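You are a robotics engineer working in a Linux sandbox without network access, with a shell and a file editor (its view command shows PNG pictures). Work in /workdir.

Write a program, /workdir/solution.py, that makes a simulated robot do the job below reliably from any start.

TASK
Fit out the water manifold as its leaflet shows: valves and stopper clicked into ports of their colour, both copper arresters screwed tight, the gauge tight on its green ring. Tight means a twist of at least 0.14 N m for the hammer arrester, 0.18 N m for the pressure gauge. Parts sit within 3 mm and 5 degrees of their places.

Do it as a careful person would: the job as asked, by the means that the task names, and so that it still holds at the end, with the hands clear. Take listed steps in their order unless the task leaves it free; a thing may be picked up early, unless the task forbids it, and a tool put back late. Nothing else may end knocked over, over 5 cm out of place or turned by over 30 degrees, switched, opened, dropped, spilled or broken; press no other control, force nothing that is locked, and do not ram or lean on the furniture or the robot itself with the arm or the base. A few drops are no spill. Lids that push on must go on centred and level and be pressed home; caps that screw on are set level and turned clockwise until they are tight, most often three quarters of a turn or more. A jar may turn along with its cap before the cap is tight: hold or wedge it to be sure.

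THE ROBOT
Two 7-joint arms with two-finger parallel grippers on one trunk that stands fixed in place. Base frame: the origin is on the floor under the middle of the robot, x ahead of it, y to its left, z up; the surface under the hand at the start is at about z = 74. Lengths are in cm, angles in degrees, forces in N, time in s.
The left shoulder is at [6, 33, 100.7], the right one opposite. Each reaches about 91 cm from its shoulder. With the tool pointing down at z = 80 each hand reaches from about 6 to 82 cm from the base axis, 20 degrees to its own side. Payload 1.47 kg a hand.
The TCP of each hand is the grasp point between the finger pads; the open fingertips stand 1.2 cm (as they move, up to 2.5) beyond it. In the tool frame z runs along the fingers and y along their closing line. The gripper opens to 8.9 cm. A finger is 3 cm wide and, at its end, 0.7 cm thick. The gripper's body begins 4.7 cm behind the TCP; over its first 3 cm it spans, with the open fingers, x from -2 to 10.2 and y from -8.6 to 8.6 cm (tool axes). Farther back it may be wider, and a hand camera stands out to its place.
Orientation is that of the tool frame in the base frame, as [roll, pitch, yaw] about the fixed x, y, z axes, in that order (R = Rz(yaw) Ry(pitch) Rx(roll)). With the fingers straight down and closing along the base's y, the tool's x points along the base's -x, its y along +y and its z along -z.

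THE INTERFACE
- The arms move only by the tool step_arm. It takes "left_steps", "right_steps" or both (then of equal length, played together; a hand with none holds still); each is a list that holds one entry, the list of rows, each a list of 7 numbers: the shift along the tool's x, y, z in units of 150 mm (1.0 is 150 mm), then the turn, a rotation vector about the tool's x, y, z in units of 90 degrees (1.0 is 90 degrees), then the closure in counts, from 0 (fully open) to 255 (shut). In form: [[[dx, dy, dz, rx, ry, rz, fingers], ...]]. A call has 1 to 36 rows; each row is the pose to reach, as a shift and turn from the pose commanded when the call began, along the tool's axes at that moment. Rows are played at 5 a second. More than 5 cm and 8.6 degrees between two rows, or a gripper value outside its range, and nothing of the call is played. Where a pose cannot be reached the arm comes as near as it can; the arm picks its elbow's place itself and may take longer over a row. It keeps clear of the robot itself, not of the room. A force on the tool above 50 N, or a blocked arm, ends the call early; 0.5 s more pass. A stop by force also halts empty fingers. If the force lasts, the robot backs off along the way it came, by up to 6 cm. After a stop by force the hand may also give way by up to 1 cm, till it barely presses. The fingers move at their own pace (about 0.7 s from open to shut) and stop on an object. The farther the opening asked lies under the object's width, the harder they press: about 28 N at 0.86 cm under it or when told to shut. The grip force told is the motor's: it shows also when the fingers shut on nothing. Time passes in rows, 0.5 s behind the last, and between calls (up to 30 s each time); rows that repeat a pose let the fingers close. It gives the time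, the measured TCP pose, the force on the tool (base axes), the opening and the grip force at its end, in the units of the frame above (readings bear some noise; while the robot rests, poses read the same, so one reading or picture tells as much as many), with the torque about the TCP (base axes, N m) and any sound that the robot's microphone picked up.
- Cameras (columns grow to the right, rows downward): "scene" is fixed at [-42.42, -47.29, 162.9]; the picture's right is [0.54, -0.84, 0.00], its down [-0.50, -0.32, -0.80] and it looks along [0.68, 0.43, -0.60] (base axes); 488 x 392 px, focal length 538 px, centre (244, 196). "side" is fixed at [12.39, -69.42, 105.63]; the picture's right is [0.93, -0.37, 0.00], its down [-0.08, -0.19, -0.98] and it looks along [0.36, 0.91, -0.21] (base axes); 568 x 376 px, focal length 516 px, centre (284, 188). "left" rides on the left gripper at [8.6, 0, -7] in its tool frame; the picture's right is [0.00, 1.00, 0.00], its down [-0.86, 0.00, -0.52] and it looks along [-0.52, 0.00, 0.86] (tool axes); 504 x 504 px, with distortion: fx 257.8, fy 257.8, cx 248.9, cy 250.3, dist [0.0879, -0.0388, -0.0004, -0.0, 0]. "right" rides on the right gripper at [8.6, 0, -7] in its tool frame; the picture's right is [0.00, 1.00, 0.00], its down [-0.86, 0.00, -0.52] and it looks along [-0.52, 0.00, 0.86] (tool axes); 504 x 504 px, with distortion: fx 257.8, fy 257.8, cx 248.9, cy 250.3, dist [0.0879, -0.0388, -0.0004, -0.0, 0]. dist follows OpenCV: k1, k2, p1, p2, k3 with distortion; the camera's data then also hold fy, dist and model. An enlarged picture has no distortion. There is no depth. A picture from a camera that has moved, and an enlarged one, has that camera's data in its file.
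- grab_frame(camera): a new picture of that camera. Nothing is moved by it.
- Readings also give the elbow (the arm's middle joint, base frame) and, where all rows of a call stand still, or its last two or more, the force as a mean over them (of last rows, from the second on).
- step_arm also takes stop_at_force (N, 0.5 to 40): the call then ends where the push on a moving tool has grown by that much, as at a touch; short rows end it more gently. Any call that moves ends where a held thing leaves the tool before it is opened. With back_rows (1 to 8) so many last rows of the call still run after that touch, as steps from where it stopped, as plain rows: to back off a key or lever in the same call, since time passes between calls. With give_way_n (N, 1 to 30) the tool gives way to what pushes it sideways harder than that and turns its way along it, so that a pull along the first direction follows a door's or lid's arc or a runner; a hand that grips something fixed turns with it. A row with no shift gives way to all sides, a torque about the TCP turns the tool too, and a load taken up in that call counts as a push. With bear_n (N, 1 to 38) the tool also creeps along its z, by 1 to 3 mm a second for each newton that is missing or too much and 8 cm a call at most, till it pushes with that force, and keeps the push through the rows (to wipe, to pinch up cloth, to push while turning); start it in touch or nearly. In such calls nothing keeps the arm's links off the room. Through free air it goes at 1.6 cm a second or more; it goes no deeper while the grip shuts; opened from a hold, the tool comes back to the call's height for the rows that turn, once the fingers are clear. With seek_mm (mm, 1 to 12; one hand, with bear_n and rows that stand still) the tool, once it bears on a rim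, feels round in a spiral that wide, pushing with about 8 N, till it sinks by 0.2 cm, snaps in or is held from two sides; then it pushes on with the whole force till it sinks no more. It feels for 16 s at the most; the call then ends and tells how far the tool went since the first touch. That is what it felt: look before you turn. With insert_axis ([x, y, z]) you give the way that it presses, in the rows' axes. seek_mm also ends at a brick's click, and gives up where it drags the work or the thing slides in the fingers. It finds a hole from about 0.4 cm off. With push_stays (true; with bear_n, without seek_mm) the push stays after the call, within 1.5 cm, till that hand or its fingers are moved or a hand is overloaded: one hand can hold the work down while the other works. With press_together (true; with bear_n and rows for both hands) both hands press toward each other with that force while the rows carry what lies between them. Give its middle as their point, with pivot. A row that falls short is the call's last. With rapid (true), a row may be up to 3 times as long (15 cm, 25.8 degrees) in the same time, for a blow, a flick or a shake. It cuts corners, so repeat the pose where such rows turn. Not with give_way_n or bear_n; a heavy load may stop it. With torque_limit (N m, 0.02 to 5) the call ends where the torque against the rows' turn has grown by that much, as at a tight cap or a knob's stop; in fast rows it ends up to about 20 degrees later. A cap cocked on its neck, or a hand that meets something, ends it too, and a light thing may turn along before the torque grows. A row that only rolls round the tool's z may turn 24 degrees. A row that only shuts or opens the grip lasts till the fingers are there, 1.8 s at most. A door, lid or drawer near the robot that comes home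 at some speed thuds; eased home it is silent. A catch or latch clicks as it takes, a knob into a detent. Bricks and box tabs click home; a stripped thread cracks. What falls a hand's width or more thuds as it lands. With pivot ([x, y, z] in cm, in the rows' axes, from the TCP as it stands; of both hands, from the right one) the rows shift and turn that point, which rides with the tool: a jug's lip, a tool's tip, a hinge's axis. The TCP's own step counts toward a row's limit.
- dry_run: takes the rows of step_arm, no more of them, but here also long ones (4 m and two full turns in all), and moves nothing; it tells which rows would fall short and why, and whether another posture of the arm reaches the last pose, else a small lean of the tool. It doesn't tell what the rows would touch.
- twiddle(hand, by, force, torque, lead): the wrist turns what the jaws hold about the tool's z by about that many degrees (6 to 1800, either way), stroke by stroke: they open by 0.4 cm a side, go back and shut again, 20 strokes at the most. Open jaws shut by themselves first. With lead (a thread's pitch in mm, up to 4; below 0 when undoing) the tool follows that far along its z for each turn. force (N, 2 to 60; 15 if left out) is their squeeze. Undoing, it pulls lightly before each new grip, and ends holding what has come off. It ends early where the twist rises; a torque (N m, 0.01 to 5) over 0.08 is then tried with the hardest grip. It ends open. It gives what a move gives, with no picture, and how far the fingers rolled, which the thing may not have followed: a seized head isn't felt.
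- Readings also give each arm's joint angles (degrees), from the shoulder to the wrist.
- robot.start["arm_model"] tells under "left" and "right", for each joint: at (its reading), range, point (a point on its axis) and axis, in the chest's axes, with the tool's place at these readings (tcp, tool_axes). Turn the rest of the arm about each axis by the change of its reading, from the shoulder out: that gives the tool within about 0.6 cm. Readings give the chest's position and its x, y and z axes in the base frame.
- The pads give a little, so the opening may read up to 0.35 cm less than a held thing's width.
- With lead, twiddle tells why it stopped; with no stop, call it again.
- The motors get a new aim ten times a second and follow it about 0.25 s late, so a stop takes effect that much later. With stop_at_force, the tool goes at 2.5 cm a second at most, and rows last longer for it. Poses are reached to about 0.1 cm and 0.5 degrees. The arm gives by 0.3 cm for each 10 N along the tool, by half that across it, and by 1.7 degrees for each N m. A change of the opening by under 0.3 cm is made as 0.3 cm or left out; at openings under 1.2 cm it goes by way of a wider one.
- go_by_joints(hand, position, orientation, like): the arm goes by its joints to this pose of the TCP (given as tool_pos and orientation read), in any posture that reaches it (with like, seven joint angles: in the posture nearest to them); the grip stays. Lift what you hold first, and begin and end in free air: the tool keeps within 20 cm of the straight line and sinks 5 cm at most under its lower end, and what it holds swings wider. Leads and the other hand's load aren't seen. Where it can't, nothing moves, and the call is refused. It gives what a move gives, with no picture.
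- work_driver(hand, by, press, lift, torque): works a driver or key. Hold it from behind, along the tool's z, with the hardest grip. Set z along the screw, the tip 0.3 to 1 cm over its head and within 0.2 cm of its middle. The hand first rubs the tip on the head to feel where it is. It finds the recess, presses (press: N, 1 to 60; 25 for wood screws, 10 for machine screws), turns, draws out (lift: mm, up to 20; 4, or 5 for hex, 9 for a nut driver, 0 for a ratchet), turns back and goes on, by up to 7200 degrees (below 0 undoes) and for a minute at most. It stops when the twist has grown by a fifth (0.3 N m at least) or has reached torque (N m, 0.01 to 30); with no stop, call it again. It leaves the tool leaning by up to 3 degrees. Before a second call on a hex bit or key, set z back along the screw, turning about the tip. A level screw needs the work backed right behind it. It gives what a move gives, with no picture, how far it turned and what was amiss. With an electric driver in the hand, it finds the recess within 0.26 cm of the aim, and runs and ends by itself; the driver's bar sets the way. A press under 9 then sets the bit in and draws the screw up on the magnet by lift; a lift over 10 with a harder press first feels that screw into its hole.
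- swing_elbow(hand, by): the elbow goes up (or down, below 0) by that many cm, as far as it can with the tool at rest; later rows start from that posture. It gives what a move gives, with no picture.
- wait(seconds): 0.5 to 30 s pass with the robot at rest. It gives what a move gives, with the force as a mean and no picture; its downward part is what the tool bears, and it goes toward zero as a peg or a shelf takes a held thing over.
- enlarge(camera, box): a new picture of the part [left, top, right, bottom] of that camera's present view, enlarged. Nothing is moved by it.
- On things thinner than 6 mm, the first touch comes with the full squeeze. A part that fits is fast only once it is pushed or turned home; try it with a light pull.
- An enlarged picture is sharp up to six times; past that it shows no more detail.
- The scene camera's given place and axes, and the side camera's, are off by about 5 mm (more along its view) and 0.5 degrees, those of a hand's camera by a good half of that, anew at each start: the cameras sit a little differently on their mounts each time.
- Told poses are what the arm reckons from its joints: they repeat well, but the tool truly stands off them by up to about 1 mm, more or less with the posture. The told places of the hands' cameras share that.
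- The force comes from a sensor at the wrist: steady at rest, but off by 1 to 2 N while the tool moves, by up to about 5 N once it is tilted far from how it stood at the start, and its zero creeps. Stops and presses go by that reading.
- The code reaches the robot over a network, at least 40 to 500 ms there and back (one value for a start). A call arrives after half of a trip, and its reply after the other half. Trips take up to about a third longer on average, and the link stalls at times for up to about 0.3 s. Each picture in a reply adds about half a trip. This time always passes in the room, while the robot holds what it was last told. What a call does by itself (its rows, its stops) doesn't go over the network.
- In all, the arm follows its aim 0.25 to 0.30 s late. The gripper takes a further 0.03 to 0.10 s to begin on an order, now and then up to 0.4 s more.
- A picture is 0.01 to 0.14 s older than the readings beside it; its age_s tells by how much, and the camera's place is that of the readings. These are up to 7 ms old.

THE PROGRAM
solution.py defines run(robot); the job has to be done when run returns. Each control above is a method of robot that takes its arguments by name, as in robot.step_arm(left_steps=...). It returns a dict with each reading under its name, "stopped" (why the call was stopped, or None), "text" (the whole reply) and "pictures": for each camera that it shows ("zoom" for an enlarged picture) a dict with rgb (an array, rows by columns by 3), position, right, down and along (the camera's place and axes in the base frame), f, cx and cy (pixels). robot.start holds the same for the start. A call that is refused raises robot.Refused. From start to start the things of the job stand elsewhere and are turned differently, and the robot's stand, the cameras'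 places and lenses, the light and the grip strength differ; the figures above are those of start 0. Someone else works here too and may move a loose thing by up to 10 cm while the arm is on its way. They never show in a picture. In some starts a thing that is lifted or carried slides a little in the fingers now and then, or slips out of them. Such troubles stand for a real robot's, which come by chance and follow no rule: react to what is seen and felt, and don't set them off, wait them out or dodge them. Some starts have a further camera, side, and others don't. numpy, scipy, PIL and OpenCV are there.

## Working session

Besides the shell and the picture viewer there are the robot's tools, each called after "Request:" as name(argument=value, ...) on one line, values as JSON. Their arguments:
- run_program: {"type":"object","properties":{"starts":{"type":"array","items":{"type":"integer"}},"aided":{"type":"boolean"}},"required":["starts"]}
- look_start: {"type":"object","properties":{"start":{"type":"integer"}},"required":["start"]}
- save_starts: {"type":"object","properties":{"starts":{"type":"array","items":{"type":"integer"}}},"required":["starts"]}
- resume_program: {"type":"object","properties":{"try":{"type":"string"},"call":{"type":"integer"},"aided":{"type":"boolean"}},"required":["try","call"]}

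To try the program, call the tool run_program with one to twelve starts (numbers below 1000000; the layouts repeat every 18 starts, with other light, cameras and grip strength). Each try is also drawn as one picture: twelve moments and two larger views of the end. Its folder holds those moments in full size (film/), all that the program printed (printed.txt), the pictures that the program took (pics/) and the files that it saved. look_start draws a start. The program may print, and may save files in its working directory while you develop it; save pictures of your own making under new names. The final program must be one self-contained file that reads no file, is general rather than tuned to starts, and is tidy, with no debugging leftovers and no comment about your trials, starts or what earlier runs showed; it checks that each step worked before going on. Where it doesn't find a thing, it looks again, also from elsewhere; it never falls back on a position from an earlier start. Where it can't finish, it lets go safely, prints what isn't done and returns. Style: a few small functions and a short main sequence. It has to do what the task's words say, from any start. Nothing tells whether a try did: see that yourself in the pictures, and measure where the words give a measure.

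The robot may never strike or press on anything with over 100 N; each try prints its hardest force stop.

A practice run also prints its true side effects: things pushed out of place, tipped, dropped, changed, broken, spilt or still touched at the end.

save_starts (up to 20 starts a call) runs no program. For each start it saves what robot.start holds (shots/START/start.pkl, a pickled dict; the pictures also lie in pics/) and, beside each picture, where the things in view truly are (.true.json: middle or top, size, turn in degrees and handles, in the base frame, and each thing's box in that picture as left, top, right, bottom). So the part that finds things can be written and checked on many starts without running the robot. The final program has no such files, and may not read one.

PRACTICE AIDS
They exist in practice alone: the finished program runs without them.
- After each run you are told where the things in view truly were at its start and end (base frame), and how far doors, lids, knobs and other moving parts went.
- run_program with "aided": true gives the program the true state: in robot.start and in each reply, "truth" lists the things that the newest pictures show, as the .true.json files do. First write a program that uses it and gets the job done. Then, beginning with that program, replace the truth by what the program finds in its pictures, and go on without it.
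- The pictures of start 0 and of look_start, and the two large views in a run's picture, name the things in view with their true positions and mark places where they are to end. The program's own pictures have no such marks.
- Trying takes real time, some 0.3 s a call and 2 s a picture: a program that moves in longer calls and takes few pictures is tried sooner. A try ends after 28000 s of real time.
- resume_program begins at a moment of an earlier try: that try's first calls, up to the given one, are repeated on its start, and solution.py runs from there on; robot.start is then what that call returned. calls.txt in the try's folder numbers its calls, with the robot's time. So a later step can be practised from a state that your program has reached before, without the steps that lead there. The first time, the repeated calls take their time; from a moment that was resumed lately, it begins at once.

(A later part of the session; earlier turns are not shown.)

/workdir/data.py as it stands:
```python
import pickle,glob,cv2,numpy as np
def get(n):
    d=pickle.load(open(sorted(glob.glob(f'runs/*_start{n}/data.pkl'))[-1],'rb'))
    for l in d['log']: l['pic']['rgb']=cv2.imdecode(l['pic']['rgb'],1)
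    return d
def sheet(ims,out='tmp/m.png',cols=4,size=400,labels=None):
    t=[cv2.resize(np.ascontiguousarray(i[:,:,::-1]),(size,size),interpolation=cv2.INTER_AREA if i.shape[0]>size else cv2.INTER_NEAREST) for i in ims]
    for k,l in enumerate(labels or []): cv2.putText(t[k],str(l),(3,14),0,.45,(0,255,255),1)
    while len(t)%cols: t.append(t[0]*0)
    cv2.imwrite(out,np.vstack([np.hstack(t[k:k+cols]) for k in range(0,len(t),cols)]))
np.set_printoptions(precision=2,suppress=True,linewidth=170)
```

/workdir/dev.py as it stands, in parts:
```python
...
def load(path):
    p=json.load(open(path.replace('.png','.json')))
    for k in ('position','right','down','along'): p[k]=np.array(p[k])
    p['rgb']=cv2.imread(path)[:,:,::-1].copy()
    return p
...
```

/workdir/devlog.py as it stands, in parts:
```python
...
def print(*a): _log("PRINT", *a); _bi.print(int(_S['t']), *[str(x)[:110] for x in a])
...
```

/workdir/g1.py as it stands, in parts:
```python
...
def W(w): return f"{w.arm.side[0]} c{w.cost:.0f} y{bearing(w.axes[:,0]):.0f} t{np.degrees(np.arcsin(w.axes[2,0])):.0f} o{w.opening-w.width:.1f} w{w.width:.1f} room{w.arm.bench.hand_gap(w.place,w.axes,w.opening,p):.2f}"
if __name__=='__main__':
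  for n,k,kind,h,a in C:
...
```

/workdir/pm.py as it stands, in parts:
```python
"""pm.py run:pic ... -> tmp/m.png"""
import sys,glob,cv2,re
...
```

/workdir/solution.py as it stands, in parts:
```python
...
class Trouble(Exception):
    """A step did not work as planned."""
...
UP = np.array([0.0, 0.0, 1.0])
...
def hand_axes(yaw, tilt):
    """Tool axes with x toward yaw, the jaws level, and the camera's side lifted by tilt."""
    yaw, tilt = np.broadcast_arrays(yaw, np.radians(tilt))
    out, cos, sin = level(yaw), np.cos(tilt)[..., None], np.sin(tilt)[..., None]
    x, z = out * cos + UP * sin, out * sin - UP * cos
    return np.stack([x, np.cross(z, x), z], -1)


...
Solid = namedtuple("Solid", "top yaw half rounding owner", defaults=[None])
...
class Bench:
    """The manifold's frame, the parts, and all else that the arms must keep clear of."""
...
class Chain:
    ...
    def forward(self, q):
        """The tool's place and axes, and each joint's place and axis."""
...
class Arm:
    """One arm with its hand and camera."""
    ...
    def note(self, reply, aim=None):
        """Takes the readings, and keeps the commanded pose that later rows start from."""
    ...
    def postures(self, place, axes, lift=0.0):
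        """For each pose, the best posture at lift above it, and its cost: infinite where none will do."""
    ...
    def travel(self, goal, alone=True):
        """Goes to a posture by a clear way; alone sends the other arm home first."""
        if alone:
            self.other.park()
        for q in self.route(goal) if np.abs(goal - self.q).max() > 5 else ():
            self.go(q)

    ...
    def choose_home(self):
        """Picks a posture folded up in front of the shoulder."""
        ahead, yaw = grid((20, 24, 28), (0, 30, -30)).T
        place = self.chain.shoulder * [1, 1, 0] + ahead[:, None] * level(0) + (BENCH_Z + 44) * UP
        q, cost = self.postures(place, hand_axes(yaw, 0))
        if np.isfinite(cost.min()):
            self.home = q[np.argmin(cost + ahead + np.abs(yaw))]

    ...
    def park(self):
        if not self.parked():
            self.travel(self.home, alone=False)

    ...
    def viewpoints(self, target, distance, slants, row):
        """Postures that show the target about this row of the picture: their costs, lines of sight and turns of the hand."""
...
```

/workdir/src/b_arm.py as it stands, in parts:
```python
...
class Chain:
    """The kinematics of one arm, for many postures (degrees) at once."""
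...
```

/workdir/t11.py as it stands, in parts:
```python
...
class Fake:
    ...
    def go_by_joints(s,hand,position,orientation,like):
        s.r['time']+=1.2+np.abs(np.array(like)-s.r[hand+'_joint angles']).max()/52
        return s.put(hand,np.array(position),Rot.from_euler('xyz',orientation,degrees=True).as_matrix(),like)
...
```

Request:
run_program(starts=[48,54])

```text
start 48: the program ran to its end; ended at 30 s after 18 calls; force stops 0; side effects: none; picture: runs/029_start48/film.png
truly, at the start (base frame, cm): sealing ring middle [22.5, 3.1, 74.4], turned 116.0 degrees; valve cartridge middle [23.3, 0.6, 75.3], turned -26.0 degrees; valve cartridge middle [35.3, 36.5, 75.3], turned -74.0 degrees; valve cartridge middle [38.8, -6.0, 76.2], turned -38.0 degrees; blanking stopper middle [24.0, -16.3, 75.2], turned -164.0 degrees; valve cartridge middle [28.0, 40.7, 75.3], turned -169.0 degrees; valve cartridge middle [39.4, 4.0, 77.1], turned -3.0 degrees; valve cartridge middle [20.2, 31.9, 75.4], turned 118.0 degrees; valve cartridge middle [32.4, -15.0, 75.4], turned -110.0 degrees; hammer arrester middle [35.2, 8.9, 75.3], turned -11.0 degrees; hammer arrester middle [30.7, -0.4, 75.3], turned -147.0 degrees; pressure gauge middle [44.9, -16.2, 76.2], turned -36.0 degrees; valve block middle [28.3, 18.5, 75.0], turned -90.0 degrees; key tin middle [50.0, -34.0, 74.8], turned -87.0 degrees; leaflet middle [70.8, 1.2, 87.3], turned -103.0 degrees; green mailer left inner wall middle [35.0, -34.1, 74.1], turned to 0.0 degrees (shut 90.0, open 0.0)
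truly, at the end (base frame, cm): sealing ring middle [22.5, 3.1, 74.4], turned 116.0 degrees; valve cartridge middle [23.3, 0.6, 75.3], turned -26.0 degrees; valve cartridge middle [35.3, 36.5, 75.3], turned -74.0 degrees; valve cartridge middle [38.8, -6.0, 76.2], turned -38.0 degrees; blanking stopper middle [24.0, -16.3, 75.2], turned -164.0 degrees; valve cartridge middle [28.0, 40.7, 75.3], turned -169.0 degrees; valve cartridge middle [39.4, 4.0, 77.1], turned -3.0 degrees; valve cartridge middle [20.2, 31.9, 75.4], turned 118.0 degrees; valve cartridge middle [32.4, -15.0, 75.4], turned -110.0 degrees; hammer arrester middle [35.2, 8.9, 75.3], turned -11.0 degrees; hammer arrester middle [30.7, -0.4, 75.3], turned -147.0 degrees; pressure gauge middle [44.9, -16.2, 76.2], turned -36.0 degrees; valve block middle [28.3, 18.5, 75.0], turned -90.0 degrees
truly, parts that move: green mailer left inner wall turns from 90 (shut) to 0 (open) degrees: 0 at the start, 0 to 0 on the way, 0 at the end; green mailer left wall top turns from 90 (shut) to 0 (open) degrees: 0 at the start, 0 to 0 on the way, 0 at the end
go left [  0.  -46.7   0.  118.4   0.  108.2   0. ] -> [ -0.2 -46.8   0.1 118.5   0.  108.   -0.4] [-11.77, 32.91, 124.61] [ 26.  33. 118.] 
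refused aim it found no way there; nothing moved
aimed -1 [-26.  -20.   11.3 101.6  49.6 134.3  61.6]
go left [   6.9 -104.6   35.   161.8   21.1   61.8   18.5] -> [ 25.7 -66.1  13.2 142.8 -17.   84.   35.3] [-16.8, 42.68, 117.19] [ 27.1  25.2 114. ] stopped (left hand): the arm was blocked (forearm on something outside); the com
go left [  0.  -46.7   0.  118.4   0.  108.2   0. ] -> [  0.  -46.8   0.  118.5  -0.1 108.1  -0.2] [-11.71, 33.01, 124.6] [ 26.   33.1 118. ] 
go left [ 10.1 -84.3   0.  164.7  48.5  62.1 -58.5] -> [ 25.  -52.3  -7.4 133.2  48.7  73.6 -42.4] [-11.79, 42.1, 122.7] [ 28.4  10.  125.5] stopped (left hand): the arm was blocked (forearm on something outside); the com
go left [  0.  -46.7   0.  118.4   0.  108.2   0. ] -> [ -0.1 -46.9  -0.1 118.6   0.2 108.    0. ] [-11.81, 33.03, 124.51] [ 26.  33. 118.] 
go left [ 10. -10.   0. 140.   0.  50.  10.] -> [  8.6 -10.    1.3 140.1   0.4  49.8   9.6] [6.07, 32.89, 130.5] [44.3 26.2 89.6] 
go left [ 23.  -6.   0. 156.  46.   0.   0.] -> [ 23.1  -5.8   0.3 155.5  49.4   0.1  -3.1] [8.1, 32.1, 130.39] [47.7 21.3 85.9] 
go left [ 36.  -2.   0. 172.  92. -50. -14.] -> [ 23.4  -2.   12.6 172.1  91.9 -49.6 -13.8] [9.3, 30.28, 130.21] [35.1 41.2 87.7] 
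[35.1 41.3 84.4] [ 23.    9.   11.9 174.   80.7 -52.7   2. ] None
[35.1 41.2 84. ] [ 23.   10.3  11.7 174.1  79.4 -53.2   3.8] None
[35.1 41.2 84. ] [ 23.   10.3  11.7 174.1  79.4 -53.2   3.7] None

start 54: the program ran to its end; ended at 28 s after 18 calls; force stops 0; side effects: pressed on east window sash with the arm or base; picture: runs/029_start54/film.png
truly, at the start (base frame, cm): sealing ring middle [30.8, -13.1, 74.4], turned 144.0 degrees; valve cartridge middle [40.9, 19.7, 75.4], turned -76.0 degrees; valve cartridge middle [44.1, -2.5, 77.1], turned -22.0 degrees; valve cartridge middle [38.8, -16.1, 75.3], turned 87.0 degrees; blanking stopper middle [48.5, 41.6, 75.2], turned 160.0 degrees; valve cartridge middle [36.5, 42.7, 75.3], turned 47.0 degrees; valve cartridge middle [23.8, 24.2, 75.4], turned 159.0 degrees; valve cartridge middle [27.1, 1.6, 75.4], turned -24.0 degrees; valve cartridge middle [40.7, 14.4, 75.3], turned 157.0 degrees; hammer arrester middle [43.1, -9.8, 75.3], turned -137.0 degrees; hammer arrester middle [53.1, 36.3, 75.3], turned -84.0 degrees; pressure gauge middle [35.1, 0.8, 76.2], turned -156.0 degrees; valve block middle [33.3, 18.5, 75.0], turned -90.0 degrees; green mailer left inner wall middle [40.0, -34.1, 74.1], turned to 0.0 degrees (shut 90.0, open 0.0); green mailer left wall top middle [40.0, -37.5, 74.1], turned to 0.0 degrees (shut 90.0, open 0.0); key tin middle [55.0, -34.0, 74.8], turned -87.0 degrees
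truly, at the end (base frame, cm): sealing ring middle [30.8, -13.1, 74.4], turned 144.0 degrees; valve cartridge middle [40.9, 19.7, 75.4], turned -76.0 degrees; valve cartridge middle [44.1, -2.5, 77.1], turned -22.0 degrees; valve cartridge middle [38.8, -16.1, 75.3], turned 87.0 degrees; blanking stopper middle [48.5, 41.6, 75.2], turned 160.0 degrees; valve cartridge middle [36.5, 42.7, 75.3], turned 47.0 degrees; valve cartridge middle [23.8, 24.2, 75.4], turned 159.0 degrees; valve cartridge middle [27.1, 1.6, 75.4], turned -24.0 degrees; valve cartridge middle [40.7, 14.4, 75.3], turned 157.0 degrees; hammer arrester middle [43.1, -9.8, 75.3], turned -137.0 degrees; hammer arrester middle [53.1, 36.3, 75.3], turned -84.0 degrees; pressure gauge middle [35.1, 0.8, 76.2], turned -156.0 degrees; valve block middle [33.3, 18.5, 75.0], turned -90.0 degrees
truly, parts that move: green mailer left inner wall turns from 90 (shut) to 0 (open) degrees: 0 at the start, 0 to 0 on the way, 0 at the end; green mailer left wall top turns from 90 (shut) to 0 (open) degrees: 0 at the start, 0 to 0 on the way, 0 at the end; green mailer left outer wall turns from 90 (shut) to 0 (open) degrees: -0 at the start, -0 to -0 on the way, -0 at the end
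go left [  0.  -46.7   0.  118.4   0.  108.2   0. ] -> [ -0.3 -47.    0.1 118.6   0.1 108.1  -0.2] [-11.91, 32.89, 124.49] [ 25.9  33.  118.1] 
refused aim it found no way there; nothing moved
aimed -1 [-26.5 -20.1  11.6 101.8  49.7 134.3  61.7]
go left [   6.9 -104.6   35.   161.8   21.1   61.8   18.5] -> [ 26.1 -66.6  14.4 144.2 -18.4  82.5  37.5] [-16.9, 42.79, 117.0] [ 27.4  25.1 113.8] stopped (left hand): the arm was blocked (forearm on something outside); the com
go left [  0.  -46.7   0.  118.4   0.  108.2   0. ] -> [  0.  -46.7   0.  118.4   0.  108.3   0. ] [-11.7, 32.99, 124.62] [ 25.9  33.  118. ] 
go left [ 10.1 -84.3   0.  164.7  48.5  62.1 -58.5] -> [ 25.1 -52.5  -7.5 132.9  48.1  73.  -42.4] [-11.92, 42.1, 122.72] [ 28.6  10.2 125.7] stopped (left hand): the arm was blocked (forearm on something outside); the com
go left [  0.  -46.7   0.  118.4   0.  108.2   0. ] -> [  0.  -47.   -0.1 118.7  -0.1 107.9   0.1] [-11.8, 33.01, 124.51] [ 26.   33.1 118. ] 
go left [ 10. -10.   0. 140.   0.  50.  10.] -> [  8.3  -9.9   1.8 140.    0.2  49.9  10. ] [6.1, 32.81, 130.49] [44.3 26.2 89.6] 
go left [ 23.  -6.   0. 156.  46.   0.   0.] -> [ 21.7  -6.    1.3 156.   46.7   0.1  -0.4] [7.89, 32.09, 130.39] [47.6 21.3 85.8] 
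go left [ 36.  -2.   0. 172.  92. -50. -14.] -> [ 22.2  -2.4  13.9 172.5  91.6 -49.4 -13.5] [9.1, 30.4, 130.21] [35.1 41.3 87.8] 
[35.1 41.3 84.4] [ 21.7   8.8  13.1 174.4  80.2 -52.9   2.5] None
[35.1 41.3 84. ] [ 21.6  10.2  12.9 174.5  78.7 -53.5   4.3] None
[35.1 41.3 84. ] [ 21.6  10.2  12.9 174.6  78.7 -53.5   4.3] None
```

```bash
cd /workdir; cat src/[a-z]_*.py > solution.py; cat >> solution.py <<'E'

def run(robot):
    import pickle
    np.set_printoptions(precision=1,suppress=True,linewidth=200)
    bench = Bench(); arms = [Arm(robot, side, bench) for side in ("left", "right")]; arms[0].other, arms[1].other = arms[::-1]
    bench.columns = [Solid(arm.chain.shoulder + 8 * UP, 0, (0, 0), 7.5) for arm in arms]
    block = [t for t in robot.start['truth'] if 'block' in t['name']][0]['centre']
    bench.origin = np.array([block[0] + 17.7, block[1] - 8.9, 74.])
    bench.block = [Solid(bench.place(np.array([-10., 0, 7])), 0, (25, 40), 0)]
    rng = np.random.default_rng(int(abs(robot.start['left_tool_pos'][0] * 100)))
    data = []
    def go(self, q, halvings=2):
        place, axes = (v[0] for v in self.chain.forward(q[None])[:2]); q0 = self.q
        try:
            reply = robot.go_by_joints(hand=self.side, position=place.tolist(), orientation=Rotation.from_matrix(axes).as_euler("xyz", degrees=True).tolist(), like=q.tolist())
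            self.note(reply, (place, axes)); data.append((self.side, q0, q, self.q, reply['time'], reply['stopped'], self.other.q)); 
        except robot.Refused as e:
            data.append((self.side, q0, q, None, None, str(e), self.other.q))
            if not halvings: raise Trouble('refused')
            go(self, (self.q + q) / 2, halvings - 1); go(self, q, halvings - 1)
        t = robot.wait(seconds=0.5)['time']; data.append(('t', t))
        if self.stopped: raise Trouble('stop')
    Arm.go = go
    for arm in arms: arm.choose_home()
    for arm in arms:
        with suppress(Trouble): arm.park()
    for k in range(170):
        arm = arms[0 if k < 120 else 1]; arm.dead_ends = []
        what = rng.choice(4, p=[0.45, 0.15, 0.25, 0.15]); s = 1 if arm.side == 'left' else -1
        spot = np.array([rng.uniform(bench.origin[0] - 27, bench.origin[0] + 4), rng.uniform(-5, 43) * s, 74.])
        if what == 0:
            yaw, tilt = rng.uniform(0, 360, 30), rng.uniform(-45, 60, 30)
            q, cost = arm.postures(np.tile(spot + 13.5 * UP, (30, 1)), hand_axes(yaw, tilt)); cost = cost * 0 - q[:, 3] * rng.uniform() + rng.normal(size=30) * 10 + np.where(np.isfinite(cost), 0, np.inf)
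        elif what == 1: q, cost = arm.viewpoints(spot + UP, 24, (18, 30), -0.35)[:2]; cost = cost + rng.normal(size=len(q)) * 40
        elif what == 2: q, cost = arm.viewpoints(bench.place(np.array([0, rng.uniform(-13, 13), 18])), 38, (30, 45, 60, 75), 0.1)[:2]; cost = cost / 3 + rng.normal(size=len(q)) * 60
        else: q, cost = arm.home[None], np.zeros(1)
        cost = np.nan_to_num(cost, nan=np.inf, posinf=np.inf)
        if len(q) and np.isfinite(cost.min()):
            with suppress(Trouble): arm.travel(q[cost.argmin()])
        if k % 10 == 9: pickle.dump((data, {k: v for k, v in robot.start.items() if k not in ('pictures', 'truth')}), open('moves.pkl', 'wb'))
    print(len(data))
E
python -m py_compile solution.py
```

```text
(no output)
```

Request:
run_program(starts=[48,49,54,50,30,31,45,33], aided=true)

```text
start 48: the program ran to its end; ended at 890 s after 394 calls; force stops 0; side effects: none; picture: runs/030_start48/film.png
truly, at the start (base frame, cm): sealing ring middle [22.5, 3.1, 74.4], turned 116.0 degrees; valve cartridge middle [23.3, 0.6, 75.3], turned -26.0 degrees; valve cartridge middle [35.3, 36.5, 75.3], turned -74.0 degrees; valve cartridge middle [38.8, -6.0, 76.2], turned -38.0 degrees; blanking stopper middle [24.0, -16.3, 75.2], turned -164.0 degrees; valve cartridge middle [28.0, 40.7, 75.3], turned -169.0 degrees; valve cartridge middle [39.4, 4.0, 77.1], turned -3.0 degrees; valve cartridge middle [20.2, 31.9, 75.4], turned 118.0 degrees; valve cartridge middle [32.4, -15.0, 75.4], turned -110.0 degrees; hammer arrester middle [35.2, 8.9, 75.3], turned -11.0 degrees; hammer arrester middle [30.7, -0.4, 75.3], turned -147.0 degrees; pressure gauge middle [44.9, -16.2, 76.2], turned -36.0 degrees; valve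 block middle [28.3, 18.5, 75.0], turned -90.0 degrees; key tin middle [50.0, -34.0, 74.8], turned -87.0 degrees; leaflet middle [70.8, 1.2, 87.3], turned -103.0 degrees; green mailer left inner wall middle [35.0, -34.1, 74.1], turned to 0.0 degrees (shut 90.0, open 0.0)
truly, at the end (base frame, cm): sealing ring middle [22.5, 3.1, 74.4], turned 116.0 degrees; valve cartridge middle [23.3, 0.6, 75.3], turned -26.0 degrees; valve cartridge middle [35.3, 36.5, 75.3], turned -74.0 degrees; valve cartridge middle [38.8, -6.0, 76.2], turned -38.0 degrees; blanking stopper middle [24.0, -16.3, 75.2], turned -164.0 degrees; valve cartridge middle [28.0, 40.7, 75.3], turned -169.0 degrees; valve cartridge middle [39.4, 4.0, 77.1], turned -3.0 degrees; valve cartridge middle [20.2, 31.9, 75.4], turned 118.0 degrees; valve cartridge middle [32.4, -15.0, 75.4], turned -110.0 degrees; hammer arrester middle [35.2, 8.9, 75.3], turned -11.0 degrees; hammer arrester middle [30.7, -0.4, 75.3], turned -147.0 degrees; pressure gauge middle [44.9, -16.2, 76.2], turned -36.0 degrees; green mailer left front ear middle [26.0, -41.9, 74.1], turned to -0.0 degrees (shut 90.0, open 0.0); green mailer left inner wall middle [35.0, -34.1, 74.1], turned to 0.0 degrees (shut 90.0, open 0.0); green mailer left wall top middle [35.0, -37.5, 74.1], turned to 0.0 degrees (shut 90.0, open 0.0)
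truly, parts that move: green mailer left inner wall turns from 90 (shut) to 0 (open) degrees: 0 at the start, 0 to 0 on the way, 0 at the end; green mailer left wall top turns from 90 (shut) to 0 (open) degrees: 0 at the start, 0 to 0 on the way, 0 at the end; green mailer left front ear turns from 90 (shut) to 0 (open) degrees: -0 at the start, -0 to -0 on the way, -0 at the end; green mailer left outer wall turns from 90 (shut) to 0 (open) degrees: -0 at the start, -0 to -0 on the way, -0 at the end; green mailer left back ear turns from 90 (shut) to 0 (open) degrees: 0 at the start, 0 to 0 on the way, 0 at the end; green mailer left lid wing turns from 90 (shut) to 0 (open) degrees: 0 at the start, 0 to 0 on the way, 0 at the end
solution.py:1425: RuntimeWarning: invalid value encountered in multiply
  q, cost = arm.postures(np.tile(spot + 13.5 * UP, (30, 1)), hand_axes(yaw, tilt)); cost = cost * 0 - q[:, 3] * rng.uniform() + rng.normal(size=30) * 10 + np.where(np.isfinite(cost), 0, np.inf)
394

start 49: the program ran to its end; ended at 844 s after 396 calls; force stops 0; side effects: none; picture: runs/030_start49/film.png
truly, at the start (base frame, cm): sealing ring middle [24.2, -3.6, 74.4], turned 177.0 degrees; valve cartridge middle [34.4, 47.0, 75.4], turned -2.0 degrees; valve cartridge middle [50.3, 36.1, 75.3], turned 19.0 degrees; valve cartridge middle [27.9, 5.4, 75.3], turned -109.0 degrees; blanking stopper middle [36.7, 37.4, 75.2], turned 120.0 degrees; valve cartridge middle [36.1, 10.3, 75.5], turned 122.0 degrees; valve cartridge middle [48.2, 44.7, 75.4], turned -134.0 degrees; valve cartridge middle [25.5, 40.3, 75.4], turned -126.0 degrees; valve cartridge middle [18.8, 11.7, 75.4], turned -123.0 degrees; hammer arrester middle [34.1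, -10.9, 75.3], turned 142.0 degrees; hammer arrester middle [23.4, -9.9, 75.3], turned 41.0 degrees; pressure gauge middle [35.2, -1.8, 76.2], turned -14.0 degrees; valve block middle [28.3, 23.5, 75.0], turned -90.0 degrees; key tin middle [50.0, -29.0, 74.8], turned -87.0 degrees; leaflet middle [70.8, 25.2, 87.3], turned -78.0 degrees; green mailer left inner wall middle [35.0, -29.1, 74.1], turned to 0.0 degrees (shut 90.0, open 0.0)
truly, at the end (base frame, cm): sealing ring middle [24.2, -3.6, 74.4], turned 177.0 degrees; valve cartridge middle [34.4, 47.0, 75.4], turned -2.0 degrees; valve cartridge middle [50.3, 36.1, 75.3], turned 19.0 degrees; valve cartridge middle [27.9, 5.4, 75.3], turned -109.0 degrees; blanking stopper middle [36.7, 37.4, 75.2], turned 120.0 degrees; valve cartridge middle [36.1, 10.3, 75.5], turned 122.0 degrees; valve cartridge middle [48.2, 44.7, 75.4], turned -134.0 degrees; valve cartridge middle [25.5, 40.3, 75.4], turned -126.0 degrees; valve cartridge middle [18.8, 11.7, 75.4], turned -123.0 degrees; hammer arrester middle [34.1, -10.9, 75.3], turned 142.0 degrees; hammer arrester middle [23.4, -9.9, 75.3], turned 41.0 degrees; pressure gauge middle [35.2, -1.8, 76.2], turned -14.0 degrees; valve block middle [28.3, 23.5, 75.0], turned -90.0 degrees; leaflet middle [70.8, 25.2, 87.3], turned -78.0 degrees; key tin middle [50.0, -29.0, 74.8], turned -87.0 degrees; green mailer left inner wall middle [35.0, -29.1, 74.1], turned to 0.0 degrees (shut 90.0, open 0.0)
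truly, parts that move: green mailer left inner wall turns from 90 (shut) to 0 (open) degrees: 0 at the start, 0 to 0 on the way, 0 at the end; green mailer left front ear turns from 90 (shut) to 0 (open) degrees: -0 at the start, -0 to -0 on the way, -0 at the end; green mailer left wall top turns from 90 (shut) to 0 (open) degrees: 0 at the start, 0 to 0 on the way, 0 at the end; green mailer left outer wall turns from 90 (shut) to 0 (open) degrees: -0 at the start, -0 to -0 on the way, -0 at the end; green mailer left back ear turns from 90 (shut) to 0 (open) degrees: 0 at the start, 0 to 0 on the way, 0 at the end; green mailer left lid wing turns from 90 (shut) to 0 (open) degrees: 0 at the start, 0 to 0 on the way, 0 at the end; green mailer lid turns from 90 (shut) to 0 (open) degrees: -0 at the start, -0 to -0 on the way, -0 at the end; green mailer back wall turns from 90 (shut) to 0 (open) degrees: -0 at the start, -0 to -0 on the way, -0 at the end
solution.py:1425: RuntimeWarning: invalid value encountered in multiply
  q, cost = arm.postures(np.tile(spot + 13.5 * UP, (30, 1)), hand_axes(yaw, tilt)); cost = cost * 0 - q[:, 3] * rng.uniform() + rng.normal(size=30) * 10 + np.where(np.isfinite(cost), 0, np.inf)
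396

start 54: the program ran to its end; ended at 833 s after 408 calls; force stops 0; side effects: none; picture: runs/030_start54/film.png
truly, at the start (base frame, cm): sealing ring middle [30.8, -13.1, 74.4], turned 144.0 degrees; valve cartridge middle [40.9, 19.7, 75.4], turned -76.0 degrees; valve cartridge middle [44.1, -2.5, 77.1], turned -22.0 degrees; valve cartridge middle [38.8, -16.1, 75.3], turned 87.0 degrees; blanking stopper middle [48.5, 41.6, 75.2], turned 160.0 degrees; valve cartridge middle [36.5, 42.7, 75.3], turned 47.0 degrees; valve cartridge middle [23.8, 24.2, 75.4], turned 159.0 degrees; valve cartridge middle [27.1, 1.6, 75.4], turned -24.0 degrees; valve cartridge middle [40.7, 14.4, 75.3], turned 157.0 degrees; hammer arrester middle [43.1, -9.8, 75.3], turned -137.0 degrees; hammer arrester middle [53.1, 36.3, 75.3], turned -84.0 degrees; pressure gauge middle [35.1, 0.8, 76.2], turned -156.0 degrees; valve block middle [33.3, 18.5, 75.0], turned -90.0 degrees; green mailer left inner wall middle [40.0, -34.1, 74.1], turned to 0.0 degrees (shut 90.0, open 0.0); green mailer left wall top middle [40.0, -37.5, 74.1], turned to 0.0 degrees (shut 90.0, open 0.0); key tin middle [55.0, -34.0, 74.8], turned -87.0 degrees
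truly, at the end (base frame, cm): sealing ring middle [30.8, -13.1, 74.4], turned 144.0 degrees; valve cartridge middle [40.9, 19.7, 75.4], turned -76.0 degrees; valve cartridge middle [44.1, -2.5, 77.1], turned -22.0 degrees; valve cartridge middle [38.8, -16.1, 75.3], turned 87.0 degrees; blanking stopper middle [48.5, 41.6, 75.2], turned 160.0 degrees; valve cartridge middle [36.5, 42.7, 75.3], turned 47.0 degrees; valve cartridge middle [23.8, 24.2, 75.4], turned 159.0 degrees; valve cartridge middle [27.1, 1.6, 75.4], turned -24.0 degrees; valve cartridge middle [40.7, 14.4, 75.3], turned 157.0 degrees; hammer arrester middle [43.1, -9.8, 75.3], turned -137.0 degrees; hammer arrester middle [53.1, 36.3, 75.3], turned -84.0 degrees; pressure gauge middle [35.1, 0.8, 76.2], turned -156.0 degrees; leaflet middle [78.0, 2.7, 87.3], turned -101.0 degrees; valve block middle [33.3, 18.5, 75.0], turned -90.0 degrees; key tin middle [55.0, -34.0, 74.8], turned -87.0 degrees; green mailer left inner wall middle [40.0, -34.1, 74.1], turned to 0.0 degrees (shut 90.0, open 0.0)
truly, parts that move: green mailer left inner wall turns from 90 (shut) to 0 (open) degrees: 0 at the start, 0 to 0 on the way, 0 at the end; green mailer left wall top turns from 90 (shut) to 0 (open) degrees: 0 at the start, 0 to 0 on the way, 0 at the end; green mailer left outer wall turns from 90 (shut) to 0 (open) degrees: -0 at the start, -0 to -0 on the way, -0 at the end; green mailer left front ear turns from 90 (shut) to 0 (open) degrees: -0 at the start, -0 to -0 on the way, -0 at the end; green mailer front wall turns from 90 (shut) to 0 (open) degrees: 0 at the start, 0 to 0 on the way, 0 at the end; green mailer left back ear turns from 90 (shut) to 0 (open) degrees: 0 at the start, 0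 to 0 on the way, 0 at the end; green mailer tuck flap turns from 90 (shut) to 0 (open) degrees: -0 at the start, -0 to -0 on the way, -0 at the end; green mailer left lid wing turns from 90 (shut) to 0 (open) degrees: 0 at the start, 0 to 0 on the way, 0 at the end
solution.py:1425: RuntimeWarning: invalid value encountered in multiply
  q, cost = arm.postures(np.tile(spot + 13.5 * UP, (30, 1)), hand_axes(yaw, tilt)); cost = cost * 0 - q[:, 3] * rng.uniform() + rng.normal(size=30) * 10 + np.where(np.isfinite(cost), 0, np.inf)
408

start 50: the program ran to its end; ended at 986 s after 424 calls; force stops 0; side effects: none; picture: runs/030_start50/film.png
truly, at the start (base frame, cm): sealing ring middle [20.3, 20.3, 74.4], turned 100.0 degrees; valve cartridge middle [25.3, 37.6, 75.2], turned 71.0 degrees; valve cartridge middle [34.4, 43.4, 75.3], turned 131.0 degrees; valve cartridge middle [29.3, -10.9, 75.3], turned -168.0 degrees; blanking stopper middle [22.1, 7.7, 75.2], turned -113.0 degrees; valve cartridge middle [49.8, 40.4, 75.4], turned -84.0 degrees; valve cartridge middle [36.5, 25.5, 75.4], turned 94.0 degrees; valve cartridge middle [34.2, -4.6, 75.4], turned 142.0 degrees; valve cartridge middle [21.0, 13.0, 75.4], turned -112.0 degrees; hammer arrester middle [27.9, 5.3, 75.3], turned 146.0 degrees; hammer arrester middle [38.3, -13.2, 75.3], turned 4.0 degrees; pressure gauge middle [35.1, 6.7, 76.2], turned 112.0 degrees; leaflet middle [70.5, 3.9, 87.3], turned -78.0 degrees; valve block middle [28.3, 23.5, 75.0], turned -90.0 degrees; key tin middle [50.0, -29.0, 74.8], turned -87.0 degrees
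truly, at the end (base frame, cm): sealing ring middle [20.3, 20.3, 74.4], turned 100.0 degrees; valve cartridge middle [25.3, 37.6, 75.2], turned 71.0 degrees; valve cartridge middle [34.4, 43.4, 75.3], turned 131.0 degrees; valve cartridge middle [29.3, -10.9, 75.3], turned -168.0 degrees; blanking stopper middle [22.1, 7.7, 75.2], turned -113.0 degrees; valve cartridge middle [49.8, 40.4, 75.4], turned -84.0 degrees; valve cartridge middle [36.5, 25.5, 75.4], turned 94.0 degrees; valve cartridge middle [34.2, -4.6, 75.4], turned 142.0 degrees; valve cartridge middle [21.0, 13.0, 75.4], turned -112.0 degrees; hammer arrester middle [27.9, 5.3, 75.3], turned 146.0 degrees; hammer arrester middle [38.3, -13.2, 75.3], turned 4.0 degrees; pressure gauge middle [35.1, 6.7, 76.2], turned 112.0 degrees; green mailer left inner wall middle [35.0, -29.1, 74.1], turned to 0.0 degrees (shut 90.0, open 0.0); green mailer left wall top middle [35.0, -32.5, 74.1], turned to 0.0 degrees (shut 90.0, open 0.0); key tin middle [50.0, -29.0, 74.8], turned -87.0 degrees; green mailer left outer wall middle [35.0, -36.0, 74.1], turned to -0.0 degrees (shut 90.0, open 0.0)
truly, parts that move: green mailer left front ear turns from 90 (shut) to 0 (open) degrees: -0 at the start, -0 to -0 on the way, -0 at the end; green mailer left wall top turns from 90 (shut) to 0 (open) degrees: 0 at the start, 0 to 0 on the way, 0 at the end; green mailer left outer wall turns from 90 (shut) to 0 (open) degrees: -0 at the start, -0 to -0 on the way, -0 at the end; green mailer left inner wall turns from 90 (shut) to 0 (open) degrees: 0 at the start, 0 to 0 on the way, 0 at the end; green mailer left lid wing turns from 90 (shut) to 0 (open) degrees: 0 at the start, 0 to 0 on the way, 0 at the end; green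 mailer left back ear turns from 90 (shut) to 0 (open) degrees: 0 at the start, 0 to 0 on the way, 0 at the end; green mailer back wall turns from 90 (shut) to 0 (open) degrees: -0 at the start, -0 to -0 on the way, -0 at the end; green mailer lid turns from 90 (shut) to 0 (open) degrees: -0 at the start, -0 to -0 on the way, -0 at the end
solution.py:1425: RuntimeWarning: invalid value encountered in multiply
  q, cost = arm.postures(np.tile(spot + 13.5 * UP, (30, 1)), hand_axes(yaw, tilt)); cost = cost * 0 - q[:, 3] * rng.uniform() + rng.normal(size=30) * 10 + np.where(np.isfinite(cost), 0, np.inf)
424

start 30: the program ran to its end; ended at 846 s after 407 calls; force stops 1, the hardest at 51 N; side effects: none; picture: runs/030_start30/film.png
truly, at the start (base frame, cm): sealing ring middle [22.5, 3.1, 74.4], turned 116.0 degrees; valve cartridge middle [23.3, 0.6, 75.3], turned -26.0 degrees; valve cartridge middle [35.3, 36.5, 75.3], turned -74.0 degrees; valve cartridge middle [38.8, -6.0, 76.2], turned -38.0 degrees; blanking stopper middle [24.0, -16.3, 75.2], turned -164.0 degrees; valve cartridge middle [28.0, 40.7, 75.3], turned -169.0 degrees; valve cartridge middle [39.4, 4.0, 77.1], turned -3.0 degrees; valve cartridge middle [20.2, 31.9, 75.4], turned 118.0 degrees; valve cartridge middle [32.4, -15.0, 75.4], turned -110.0 degrees; hammer arrester middle [35.2, 8.9, 75.3], turned -11.0 degrees; hammer arrester middle [30.7, -0.4, 75.3], turned -147.0 degrees; pressure gauge middle [44.9, -16.1, 76.2], turned -36.0 degrees; valve block middle [28.3, 18.5, 75.0], turned -90.0 degrees; key tin middle [50.0, -34.0, 74.8], turned -87.0 degrees; green mailer left inner wall middle [35.0, -34.1, 74.1], turned to 0.0 degrees (shut 90.0,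 open 0.0); green mailer left wall top middle [35.0, -37.5, 74.1], turned to 0.0 degrees (shut 90.0, open 0.0)
truly, at the end (base frame, cm): sealing ring middle [22.5, 3.1, 74.4], turned 116.0 degrees; valve cartridge middle [23.3, 0.6, 75.3], turned -26.0 degrees; valve cartridge middle [35.3, 36.5, 75.3], turned -74.0 degrees; valve cartridge middle [38.8, -6.0, 76.2], turned -38.0 degrees; blanking stopper middle [24.0, -16.3, 75.2], turned -164.0 degrees; valve cartridge middle [28.0, 40.7, 75.3], turned -169.0 degrees; valve cartridge middle [39.4, 4.0, 77.1], turned -3.0 degrees; valve cartridge middle [20.2, 31.9, 75.4], turned 118.0 degrees; valve cartridge middle [32.4, -15.0, 75.4], turned -110.0 degrees; hammer arrester middle [35.2, 8.9, 75.3], turned -11.0 degrees; hammer arrester middle [30.7, -0.4, 75.3], turned -147.0 degrees; pressure gauge middle [44.9, -16.1, 76.2], turned -36.0 degrees; leaflet middle [70.8, 1.3, 87.3], turned -103.0 degrees
truly, parts that move: green mailer left inner wall turns from 90 (shut) to 0 (open) degrees: 0 at the start, 0 to 0 on the way, 0 at the end; green mailer left wall top turns from 90 (shut) to 0 (open) degrees: 0 at the start, 0 to 0 on the way, 0 at the end; green mailer left front ear turns from 90 (shut) to 0 (open) degrees: -0 at the start, -0 to -0 on the way, -0 at the end; green mailer left outer wall turns from 90 (shut) to 0 (open) degrees: -0 at the start, -0 to -0 on the way, -0 at the end; green mailer left back ear turns from 90 (shut) to 0 (open) degrees: 0 at the start, 0 to 0 on the way, 0 at the end; green mailer left lid wing turns from 90 (shut) to 0 (open) degrees: 0 at the start, 0 to 0 on the way, 0 at the end; green mailer lid turns from 90 (shut) to 0 (open) degrees: -0 at the start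, -0 to -0 on the way, -0 at the end
solution.py:1425: RuntimeWarning: invalid value encountered in multiply
  q, cost = arm.postures(np.tile(spot + 13.5 * UP, (30, 1)), hand_axes(yaw, tilt)); cost = cost * 0 - q[:, 3] * rng.uniform() + rng.normal(size=30) * 10 + np.where(np.isfinite(cost), 0, np.inf)
407

start 31: the program ran to its end; ended at 928 s after 399 calls; force stops 0; side effects: none; picture: runs/030_start31/film.png
truly, at the start (base frame, cm): sealing ring middle [24.2, -3.6, 74.4], turned 177.0 degrees; valve cartridge middle [34.4, 46.9, 75.4], turned -2.0 degrees; valve cartridge middle [50.3, 36.1, 75.3], turned 19.0 degrees; valve cartridge middle [27.9, 5.4, 75.3], turned -109.0 degrees; blanking stopper middle [36.7, 37.3, 75.2], turned 120.0 degrees; valve cartridge middle [36.1, 10.3, 75.5], turned 122.0 degrees; valve cartridge middle [48.3, 44.7, 75.4], turned -134.0 degrees; valve cartridge middle [25.5, 40.3, 75.4], turned -126.0 degrees; valve cartridge middle [18.8, 11.7, 75.4], turned -123.0 degrees; hammer arrester middle [34.1, -10.9, 75.3], turned 142.0 degrees; hammer arrester middle [23.4, -9.9, 75.3], turned 41.0 degrees; pressure gauge middle [35.2, -1.8, 76.2], turned -14.0 degrees; valve block middle [28.3, 23.5, 75.0], turned -90.0 degrees; leaflet middle [70.8, 25.2, 87.3], turned -78.0 degrees; green mailer left inner wall middle [35.0, -29.1, 74.1], turned to 0.0 degrees (shut 90.0, open 0.0)
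truly, at the end (base frame, cm): sealing ring middle [24.2, -3.6, 74.4], turned 177.0 degrees; valve cartridge middle [34.4, 46.9, 75.4], turned -2.0 degrees; valve cartridge middle [50.3, 36.1, 75.3], turned 19.0 degrees; valve cartridge middle [27.9, 5.4, 75.3], turned -109.0 degrees; blanking stopper middle [36.7, 37.3, 75.2], turned 120.0 degrees; valve cartridge middle [36.1, 10.3, 75.5], turned 122.0 degrees; valve cartridge middle [48.3, 44.7, 75.4], turned -134.0 degrees; valve cartridge middle [25.5, 40.3, 75.4], turned -126.0 degrees; valve cartridge middle [18.8, 11.7, 75.4], turned -123.0 degrees; hammer arrester middle [34.1, -10.9, 75.3], turned 142.0 degrees; hammer arrester middle [23.4, -9.9, 75.3], turned 41.0 degrees; pressure gauge middle [35.2, -1.8, 76.2], turned -14.0 degrees; green mailer left inner wall middle [35.0, -29.1, 74.1], turned to 0.0 degrees (shut 90.0, open 0.0); green mailer left wall top middle [35.0, -32.5, 74.1], turned to 0.0 degrees (shut 90.0, open 0.0); key tin middle [50.0, -29.0, 74.8], turned -87.0 degrees; green mailer left outer wall middle [35.0, -36.0, 74.1], turned to -0.0 degrees (shut 90.0, open 0.0)
truly, parts that move: green mailer left inner wall turns from 90 (shut) to 0 (open) degrees: 0 at the start, 0 to 0 on the way, 0 at the end; green mailer left front ear turns from 90 (shut) to 0 (open) degrees: -0 at the start, -0 to -0 on the way, -0 at the end; green mailer left wall top turns from 90 (shut) to 0 (open) degrees: 0 at the start, 0 to 0 on the way, 0 at the end; green mailer left outer wall turns from 90 (shut) to 0 (open) degrees: -0 at the start, -0 to -0 on the way, -0 at the end; green mailer left back ear turns from 90 (shut) to 0 (open) degrees: 0 at the start, 0 to 0 on the way, 0 at the end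; green mailer back wall turns from 90 (shut) to 0 (open) degrees: -0 at the start, -0 to -0 on the way, -0 at the end; green mailer left lid wing turns from 90 (shut) to 0 (open) degrees: 0 at the start, 0 to 0 on the way, 0 at the end; green mailer lid turns from 90 (shut) to 0 (open) degrees: -0 at the start, -0 to -0 on the way, -0 at the end
solution.py:1425: RuntimeWarning: invalid value encountered in multiply
  q, cost = arm.postures(np.tile(spot + 13.5 * UP, (30, 1)), hand_axes(yaw, tilt)); cost = cost * 0 - q[:, 3] * rng.uniform() + rng.normal(size=30) * 10 + np.where(np.isfinite(cost), 0, np.inf)
399

start 45: the program ran to its end; ended at 785 s after 386 calls; force stops 0; side effects: none; picture: runs/030_start45/film.png
truly, at the start (base frame, cm): sealing ring middle [37.3, -13.3, 74.4], turned -57.0 degrees; valve cartridge middle [42.2, 20.1, 75.9], turned -176.0 degrees; valve cartridge middle [52.8, 33.7, 75.4], turned -17.0 degrees; valve cartridge middle [32.8, 35.6, 75.3], turned 130.0 degrees; blanking stopper middle [26.0, 16.5, 75.2], turned 170.0 degrees; valve cartridge middle [44.0, 31.8, 75.4], turned -68.0 degrees; valve cartridge middle [27.3, 1.8, 75.4], turned 84.0 degrees; valve cartridge middle [36.3, -23.2, 75.4], turned 61.0 degrees; valve cartridge middle [40.6, -2.1, 75.3], turned 180.0 degrees; hammer arrester middle [34.7, 0.8, 75.3], turned -148.0 degrees; hammer arrester middle [23.9, 8.2, 75.3], turned -29.0 degrees; pressure gauge middle [24.5, -6.0, 76.2], turned -130.0 degrees; valve block middle [33.3, 18.5, 75.0], turned -90.0 degrees; green mailer left inner wall middle [40.0, -34.1, 74.1], turned to 0.0 degrees (shut 90.0, open 0.0); key tin middle [55.0, -34.0, 74.8], turned -87.0 degrees; green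 mailer left wall top middle [40.0, -37.5, 74.1], turned to 0.0 degrees (shut 90.0, open 0.0)
truly, at the end (base frame, cm): sealing ring middle [37.3, -13.3, 74.4], turned -57.0 degrees; valve cartridge middle [42.2, 20.1, 75.9], turned -176.0 degrees; valve cartridge middle [52.8, 33.7, 75.4], turned -17.0 degrees; valve cartridge middle [32.8, 35.6, 75.3], turned 130.0 degrees; blanking stopper middle [26.0, 16.5, 75.2], turned 170.0 degrees; valve cartridge middle [44.0, 31.8, 75.4], turned -68.0 degrees; valve cartridge middle [27.3, 1.8, 75.4], turned 84.0 degrees; valve cartridge middle [36.3, -23.2, 75.4], turned 61.0 degrees; valve cartridge middle [40.6, -2.1, 75.3], turned 180.0 degrees; hammer arrester middle [34.7, 0.8, 75.3], turned -148.0 degrees; hammer arrester middle [23.9, 8.2, 75.3], turned -29.0 degrees; pressure gauge middle [24.5, -6.0, 76.2], turned -130.0 degrees; green mailer left inner wall middle [40.0, -34.1, 74.1], turned to 0.0 degrees (shut 90.0, open 0.0); green mailer left wall top middle [40.0, -37.5, 74.1], turned to 0.0 degrees (shut 90.0, open 0.0); green mailer left outer wall middle [40.0, -41.0, 74.1], turned to -0.0 degrees (shut 90.0, open 0.0); key tin middle [55.0, -34.0, 74.8], turned -87.0 degrees
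truly, parts that move: green mailer left inner wall turns from 90 (shut) to 0 (open) degrees: 0 at the start, 0 to 0 on the way, 0 at the end; green mailer left wall top turns from 90 (shut) to 0 (open) degrees: 0 at the start, 0 to 0 on the way, 0 at the end; green mailer left front ear turns from 90 (shut) to 0 (open) degrees: -0 at the start, -0 to -0 on the way, -0 at the end; green mailer left outer wall turns from 90 (shut) to 0 (open) degrees: -0 at the start, -0 to -0 on the way, -0 at the end; green mailer left back ear turns from 90 (shut) to 0 (open) degrees: 0 at the start, 0 to 0 on the way, 0 at the end; green mailer front wall turns from 90 (shut) to 0 (open) degrees: 0 at the start, 0 to 0 on the way, 0 at the end; green mailer back wall turns from 90 (shut) to 0 (open) degrees: -0 at the start, -0 to -0 on the way, -0 at the end; green mailer left lid wing turns from 90 (shut) to 0 (open) degrees: 0 at the start, 0 to 0 on the way, 0 at the end
solution.py:1425: RuntimeWarning: invalid value encountered in multiply
  q, cost = arm.postures(np.tile(spot + 13.5 * UP, (30, 1)), hand_axes(yaw, tilt)); cost = cost * 0 - q[:, 3] * rng.uniform() + rng.normal(size=30) * 10 + np.where(np.isfinite(cost), 0, np.inf)
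386

start 33: the program ran to its end; ended at 885 s after 384 calls; force stops 0; side effects: none; picture: runs/030_start33/film.png
truly, at the start (base frame, cm): sealing ring middle [44.2, 43.3, 74.4], turned -176.0 degrees; valve cartridge middle [40.1, 3.4, 75.4], turned -13.0 degrees; valve cartridge middle [48.8, 38.2, 75.3], turned 151.0 degrees; valve cartridge middle [62.0, 33.1, 75.3], turned -130.0 degrees; blanking stopper middle [35.5, 15.5, 75.2], turned -114.0 degrees; valve cartridge middle [54.3, 32.0, 75.3], turned 83.0 degrees; valve cartridge middle [47.2, 4.7, 75.4], turned -9.0 degrees; valve cartridge middle [49.8, 15.6, 75.3], turned 162.0 degrees; valve cartridge middle [35.3, 26.5, 75.4], turned -91.0 degrees; hammer arrester middle [49.0, -19.9, 75.3], turned 167.0 degrees; hammer arrester middle [47.7, -3.9, 75.3], turned -172.0 degrees; pressure gauge middle [38.9, -8.0, 76.2], turned -87.0 degrees; valve block middle [43.3, 18.5, 75.0], turned -90.0 degrees
truly, at the end (base frame, cm): sealing ring middle [44.2, 43.3, 74.4], turned -176.0 degrees; valve cartridge middle [40.1, 3.4, 75.4], turned -13.0 degrees; valve cartridge middle [48.8, 38.2, 75.3], turned 151.0 degrees; valve cartridge middle [62.0, 33.1, 75.3], turned -130.0 degrees; blanking stopper middle [35.5, 15.5, 75.2], turned -114.0 degrees; valve cartridge middle [54.3, 32.0, 75.3], turned 83.0 degrees; valve cartridge middle [47.2, 4.7, 75.4], turned -9.0 degrees; valve cartridge middle [49.8, 15.6, 75.3], turned 162.0 degrees; valve cartridge middle [35.3, 26.5, 75.4], turned -91.0 degrees; hammer arrester middle [49.0, -19.9, 75.3], turned 167.0 degrees; hammer arrester middle [47.7, -3.9, 75.3], turned -172.0 degrees; pressure gauge middle [38.9, -8.0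, 76.2], turned -87.0 degrees; green mailer left front ear middle [41.0, -41.9, 74.1], turned to -0.0 degrees (shut 90.0, open 0.0); green mailer left wall top middle [50.0, -37.5, 74.1], turned to 0.0 degrees (shut 90.0, open 0.0); green mailer left inner wall middle [50.0, -34.1, 74.1], turned to 0.0 degrees (shut 90.0, open 0.0); green mailer left outer wall middle [50.0, -41.0, 74.1], turned to -0.0 degrees (shut 90.0, open 0.0)
truly, parts that move: green mailer left inner wall turns from 90 (shut) to 0 (open) degrees: 0 at the start, 0 to 0 on the way, 0 at the end; green mailer left wall top turns from 90 (shut) to 0 (open) degrees: 0 at the start, 0 to 0 on the way, 0 at the end; green mailer left front ear turns from 90 (shut) to 0 (open) degrees: -0 at the start, -0 to -0 on the way, -0 at the end; green mailer left outer wall turns from 90 (shut) to 0 (open) degrees: -0 at the start, -0 to -0 on the way, -0 at the end; green mailer left back ear turns from 90 (shut) to 0 (open) degrees: 0 at the start, 0 to 0 on the way, 0 at the end; green mailer left lid wing turns from 90 (shut) to 0 (open) degrees: 0 at the start, 0 to 0 on the way, 0 at the end; green mailer back wall turns from 90 (shut) to 0 (open) degrees: -0 at the start, -0 to -0 on the way, -0 at the end; green mailer front wall turns from 90 (shut) to 0 (open) degrees: 0 at the start, 0 to 0 on the way, 0 at the end
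solution.py:1425: RuntimeWarning: invalid value encountered in multiply
  q, cost = arm.postures(np.tile(spot + 13.5 * UP, (30, 1)), hand_axes(yaw, tilt)); cost = cost * 0 - q[:, 3] * rng.uniform() + rng.normal(size=30) * 10 + np.where(np.isfinite(cost), 0, np.inf)
384
```

```bash
cd /workdir; cat > h2.py <<'E'
from rl import *
np.set_printoptions(precision=0,suppress=True,linewidth=220)
M=[]
for f in sorted(glob.glob('runs/030_*/moves.pkl')):
    data,st=pickle.load(open(f,'rb')); ch={s:Chain(st,s) for s in('left','right')}; t=None
    for d in data:
        if d[0]=='t': t=d[1]; continue
        side,q0,q,q1,tt,stop,oq=d
        M.append(dict(run=f[9:16],side=side,q0=q0,q=q,q1=q1,dt=None if tt is None or t is None else tt-t,stop=stop,ch=ch[side]))
if __name__=='__main__':
    ok=[m for m in M if m['q1'] is not None and m['dt']]
    print(len(M),len(ok),'refused',sum(m['q1'] is None for m in M))
    for m in ok:
        m['dq']=np.abs(m['q1']-m['q']).max(); e=lambda q:m['ch'].forward(q[None])[2][0,3]; m['de']=np.linalg.norm(e(m['q1'])-e(m['q']))
        m['d']=np.abs(m['q1']-m['q0']); p=m['ch'].forward(np.linspace(m['q0'],m['q1'],20))[0]; m['len']=np.linalg.norm(np.diff(p,axis=0),axis=1).sum()
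    print('dq pct',np.percentile([m['dq'] for m in ok],[50,90,97,99]),'elbow',np.percentile([m['de']*10 for m in ok],[50,90,97,99]))
    for m in ok:
        if m['dq']>18 or m['stop'] or m['de']>2.5: print(m['run'],m['side'][0],m['q0'],m['q'],m['q1'],f"de{m['de']:.0f} dt{m['dt']:.1f}",(m['stop'] or '')[20:70])
    import matplotlib; matplotlib.use('Agg'); import matplotlib.pyplot as plt
    plt.figure(figsize=(12,5)); plt.subplot(121); plt.scatter([m['d'].max() for m in ok],[m['dt'] for m in ok],s=6,c=[m['len'] for m in ok]); plt.subplot(122); plt.scatter([m['len'] for m in ok],[m['dt'] for m in ok],s=6,c=[m['d'].max() for m in ok]); plt.savefig('tmp/m.png')
E
python h2.py
```

```text
1611 1579 refused 24
dq pct [ 1.  5.  9. 14.] elbow [ 2.  4.  7. 11.]
start30 l [ 32. -32.   0. 170. -47.  22.  73.] [-17. -30.   0. 161.  -8.  48.  88.] [-10. -30.   3. 162. -13.  45.  87.] de1 dt1.9  the force on the tool passed its limit at 51 N (t
start30 l [  25.   21.   -2.  107.   25.   74. -139.] [ 12. -88.  35. 160.   9.  50.  30.] [ 30. -77.  26. 160. -18.  51.  52.] de11 dt4.7 
start33 r [ 11.   8.   1. 137.  -8.   6.  10.] [  57.   -0.    0.  104.  -13.   68. -119.] [  37.    0.   20.  104.  -13.   68. -119.] de0 dt3.7 
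start45 r [ 13.  -0. -12. 134. -18.  54. 121.] [ -33.    1.    0.  128.    7.   65. -157.] [  -6.    1.  -27.  128.    8.   65. -158.] de0 dt6.3 
start45 r [ -23.   10.   -0.  118.   16.   59. -123.] [ 56.  -1.   0. 137. -13.  32.  36.] [ 34.  -1.  22. 137. -12.  32.  35.] de0 dt4.0 
start48 l [  18.   -3.   20.  122.   55.   58. -106.] [  43.    2.    0.   82.   11.  107. -135.] [  21.    2.   23.   82.   10.  106. -134.] de0 dt2.1 
start48 l [ 42.  20.   1. 108. -22.  75. 142.] [-15. -74.  35. 156.  73.  45. -47.] [ -1. -66.  30. 157.  61.  32. -40.] de8 dt4.6 
start48 l [ 26.   1.   5.  80.  -0.  98. 120.] [  48.    2.    0.   79.    0.   99. -102.] [  31.    2.   18.   80.   -1.   98. -101.] de0 dt5.3 
start50 r [-29. -56.  34. 169.  40.  62.  -2.] [ -85.  -62.   35.  174.   58.   93. -139.] [ -80.  -59.   31.  174.   56.   89. -136.] de3 dt3.7 Traceback (most recent call last):
  File "/workdir/h2.py", line 19, in <module>
    import matplotlib; matplotlib.use('Agg'); import matplotlib.pyplot as plt
    ^^^^^^^^^^^^^^^^^
ModuleNotFoundError: No module named 'matplotlib'
```

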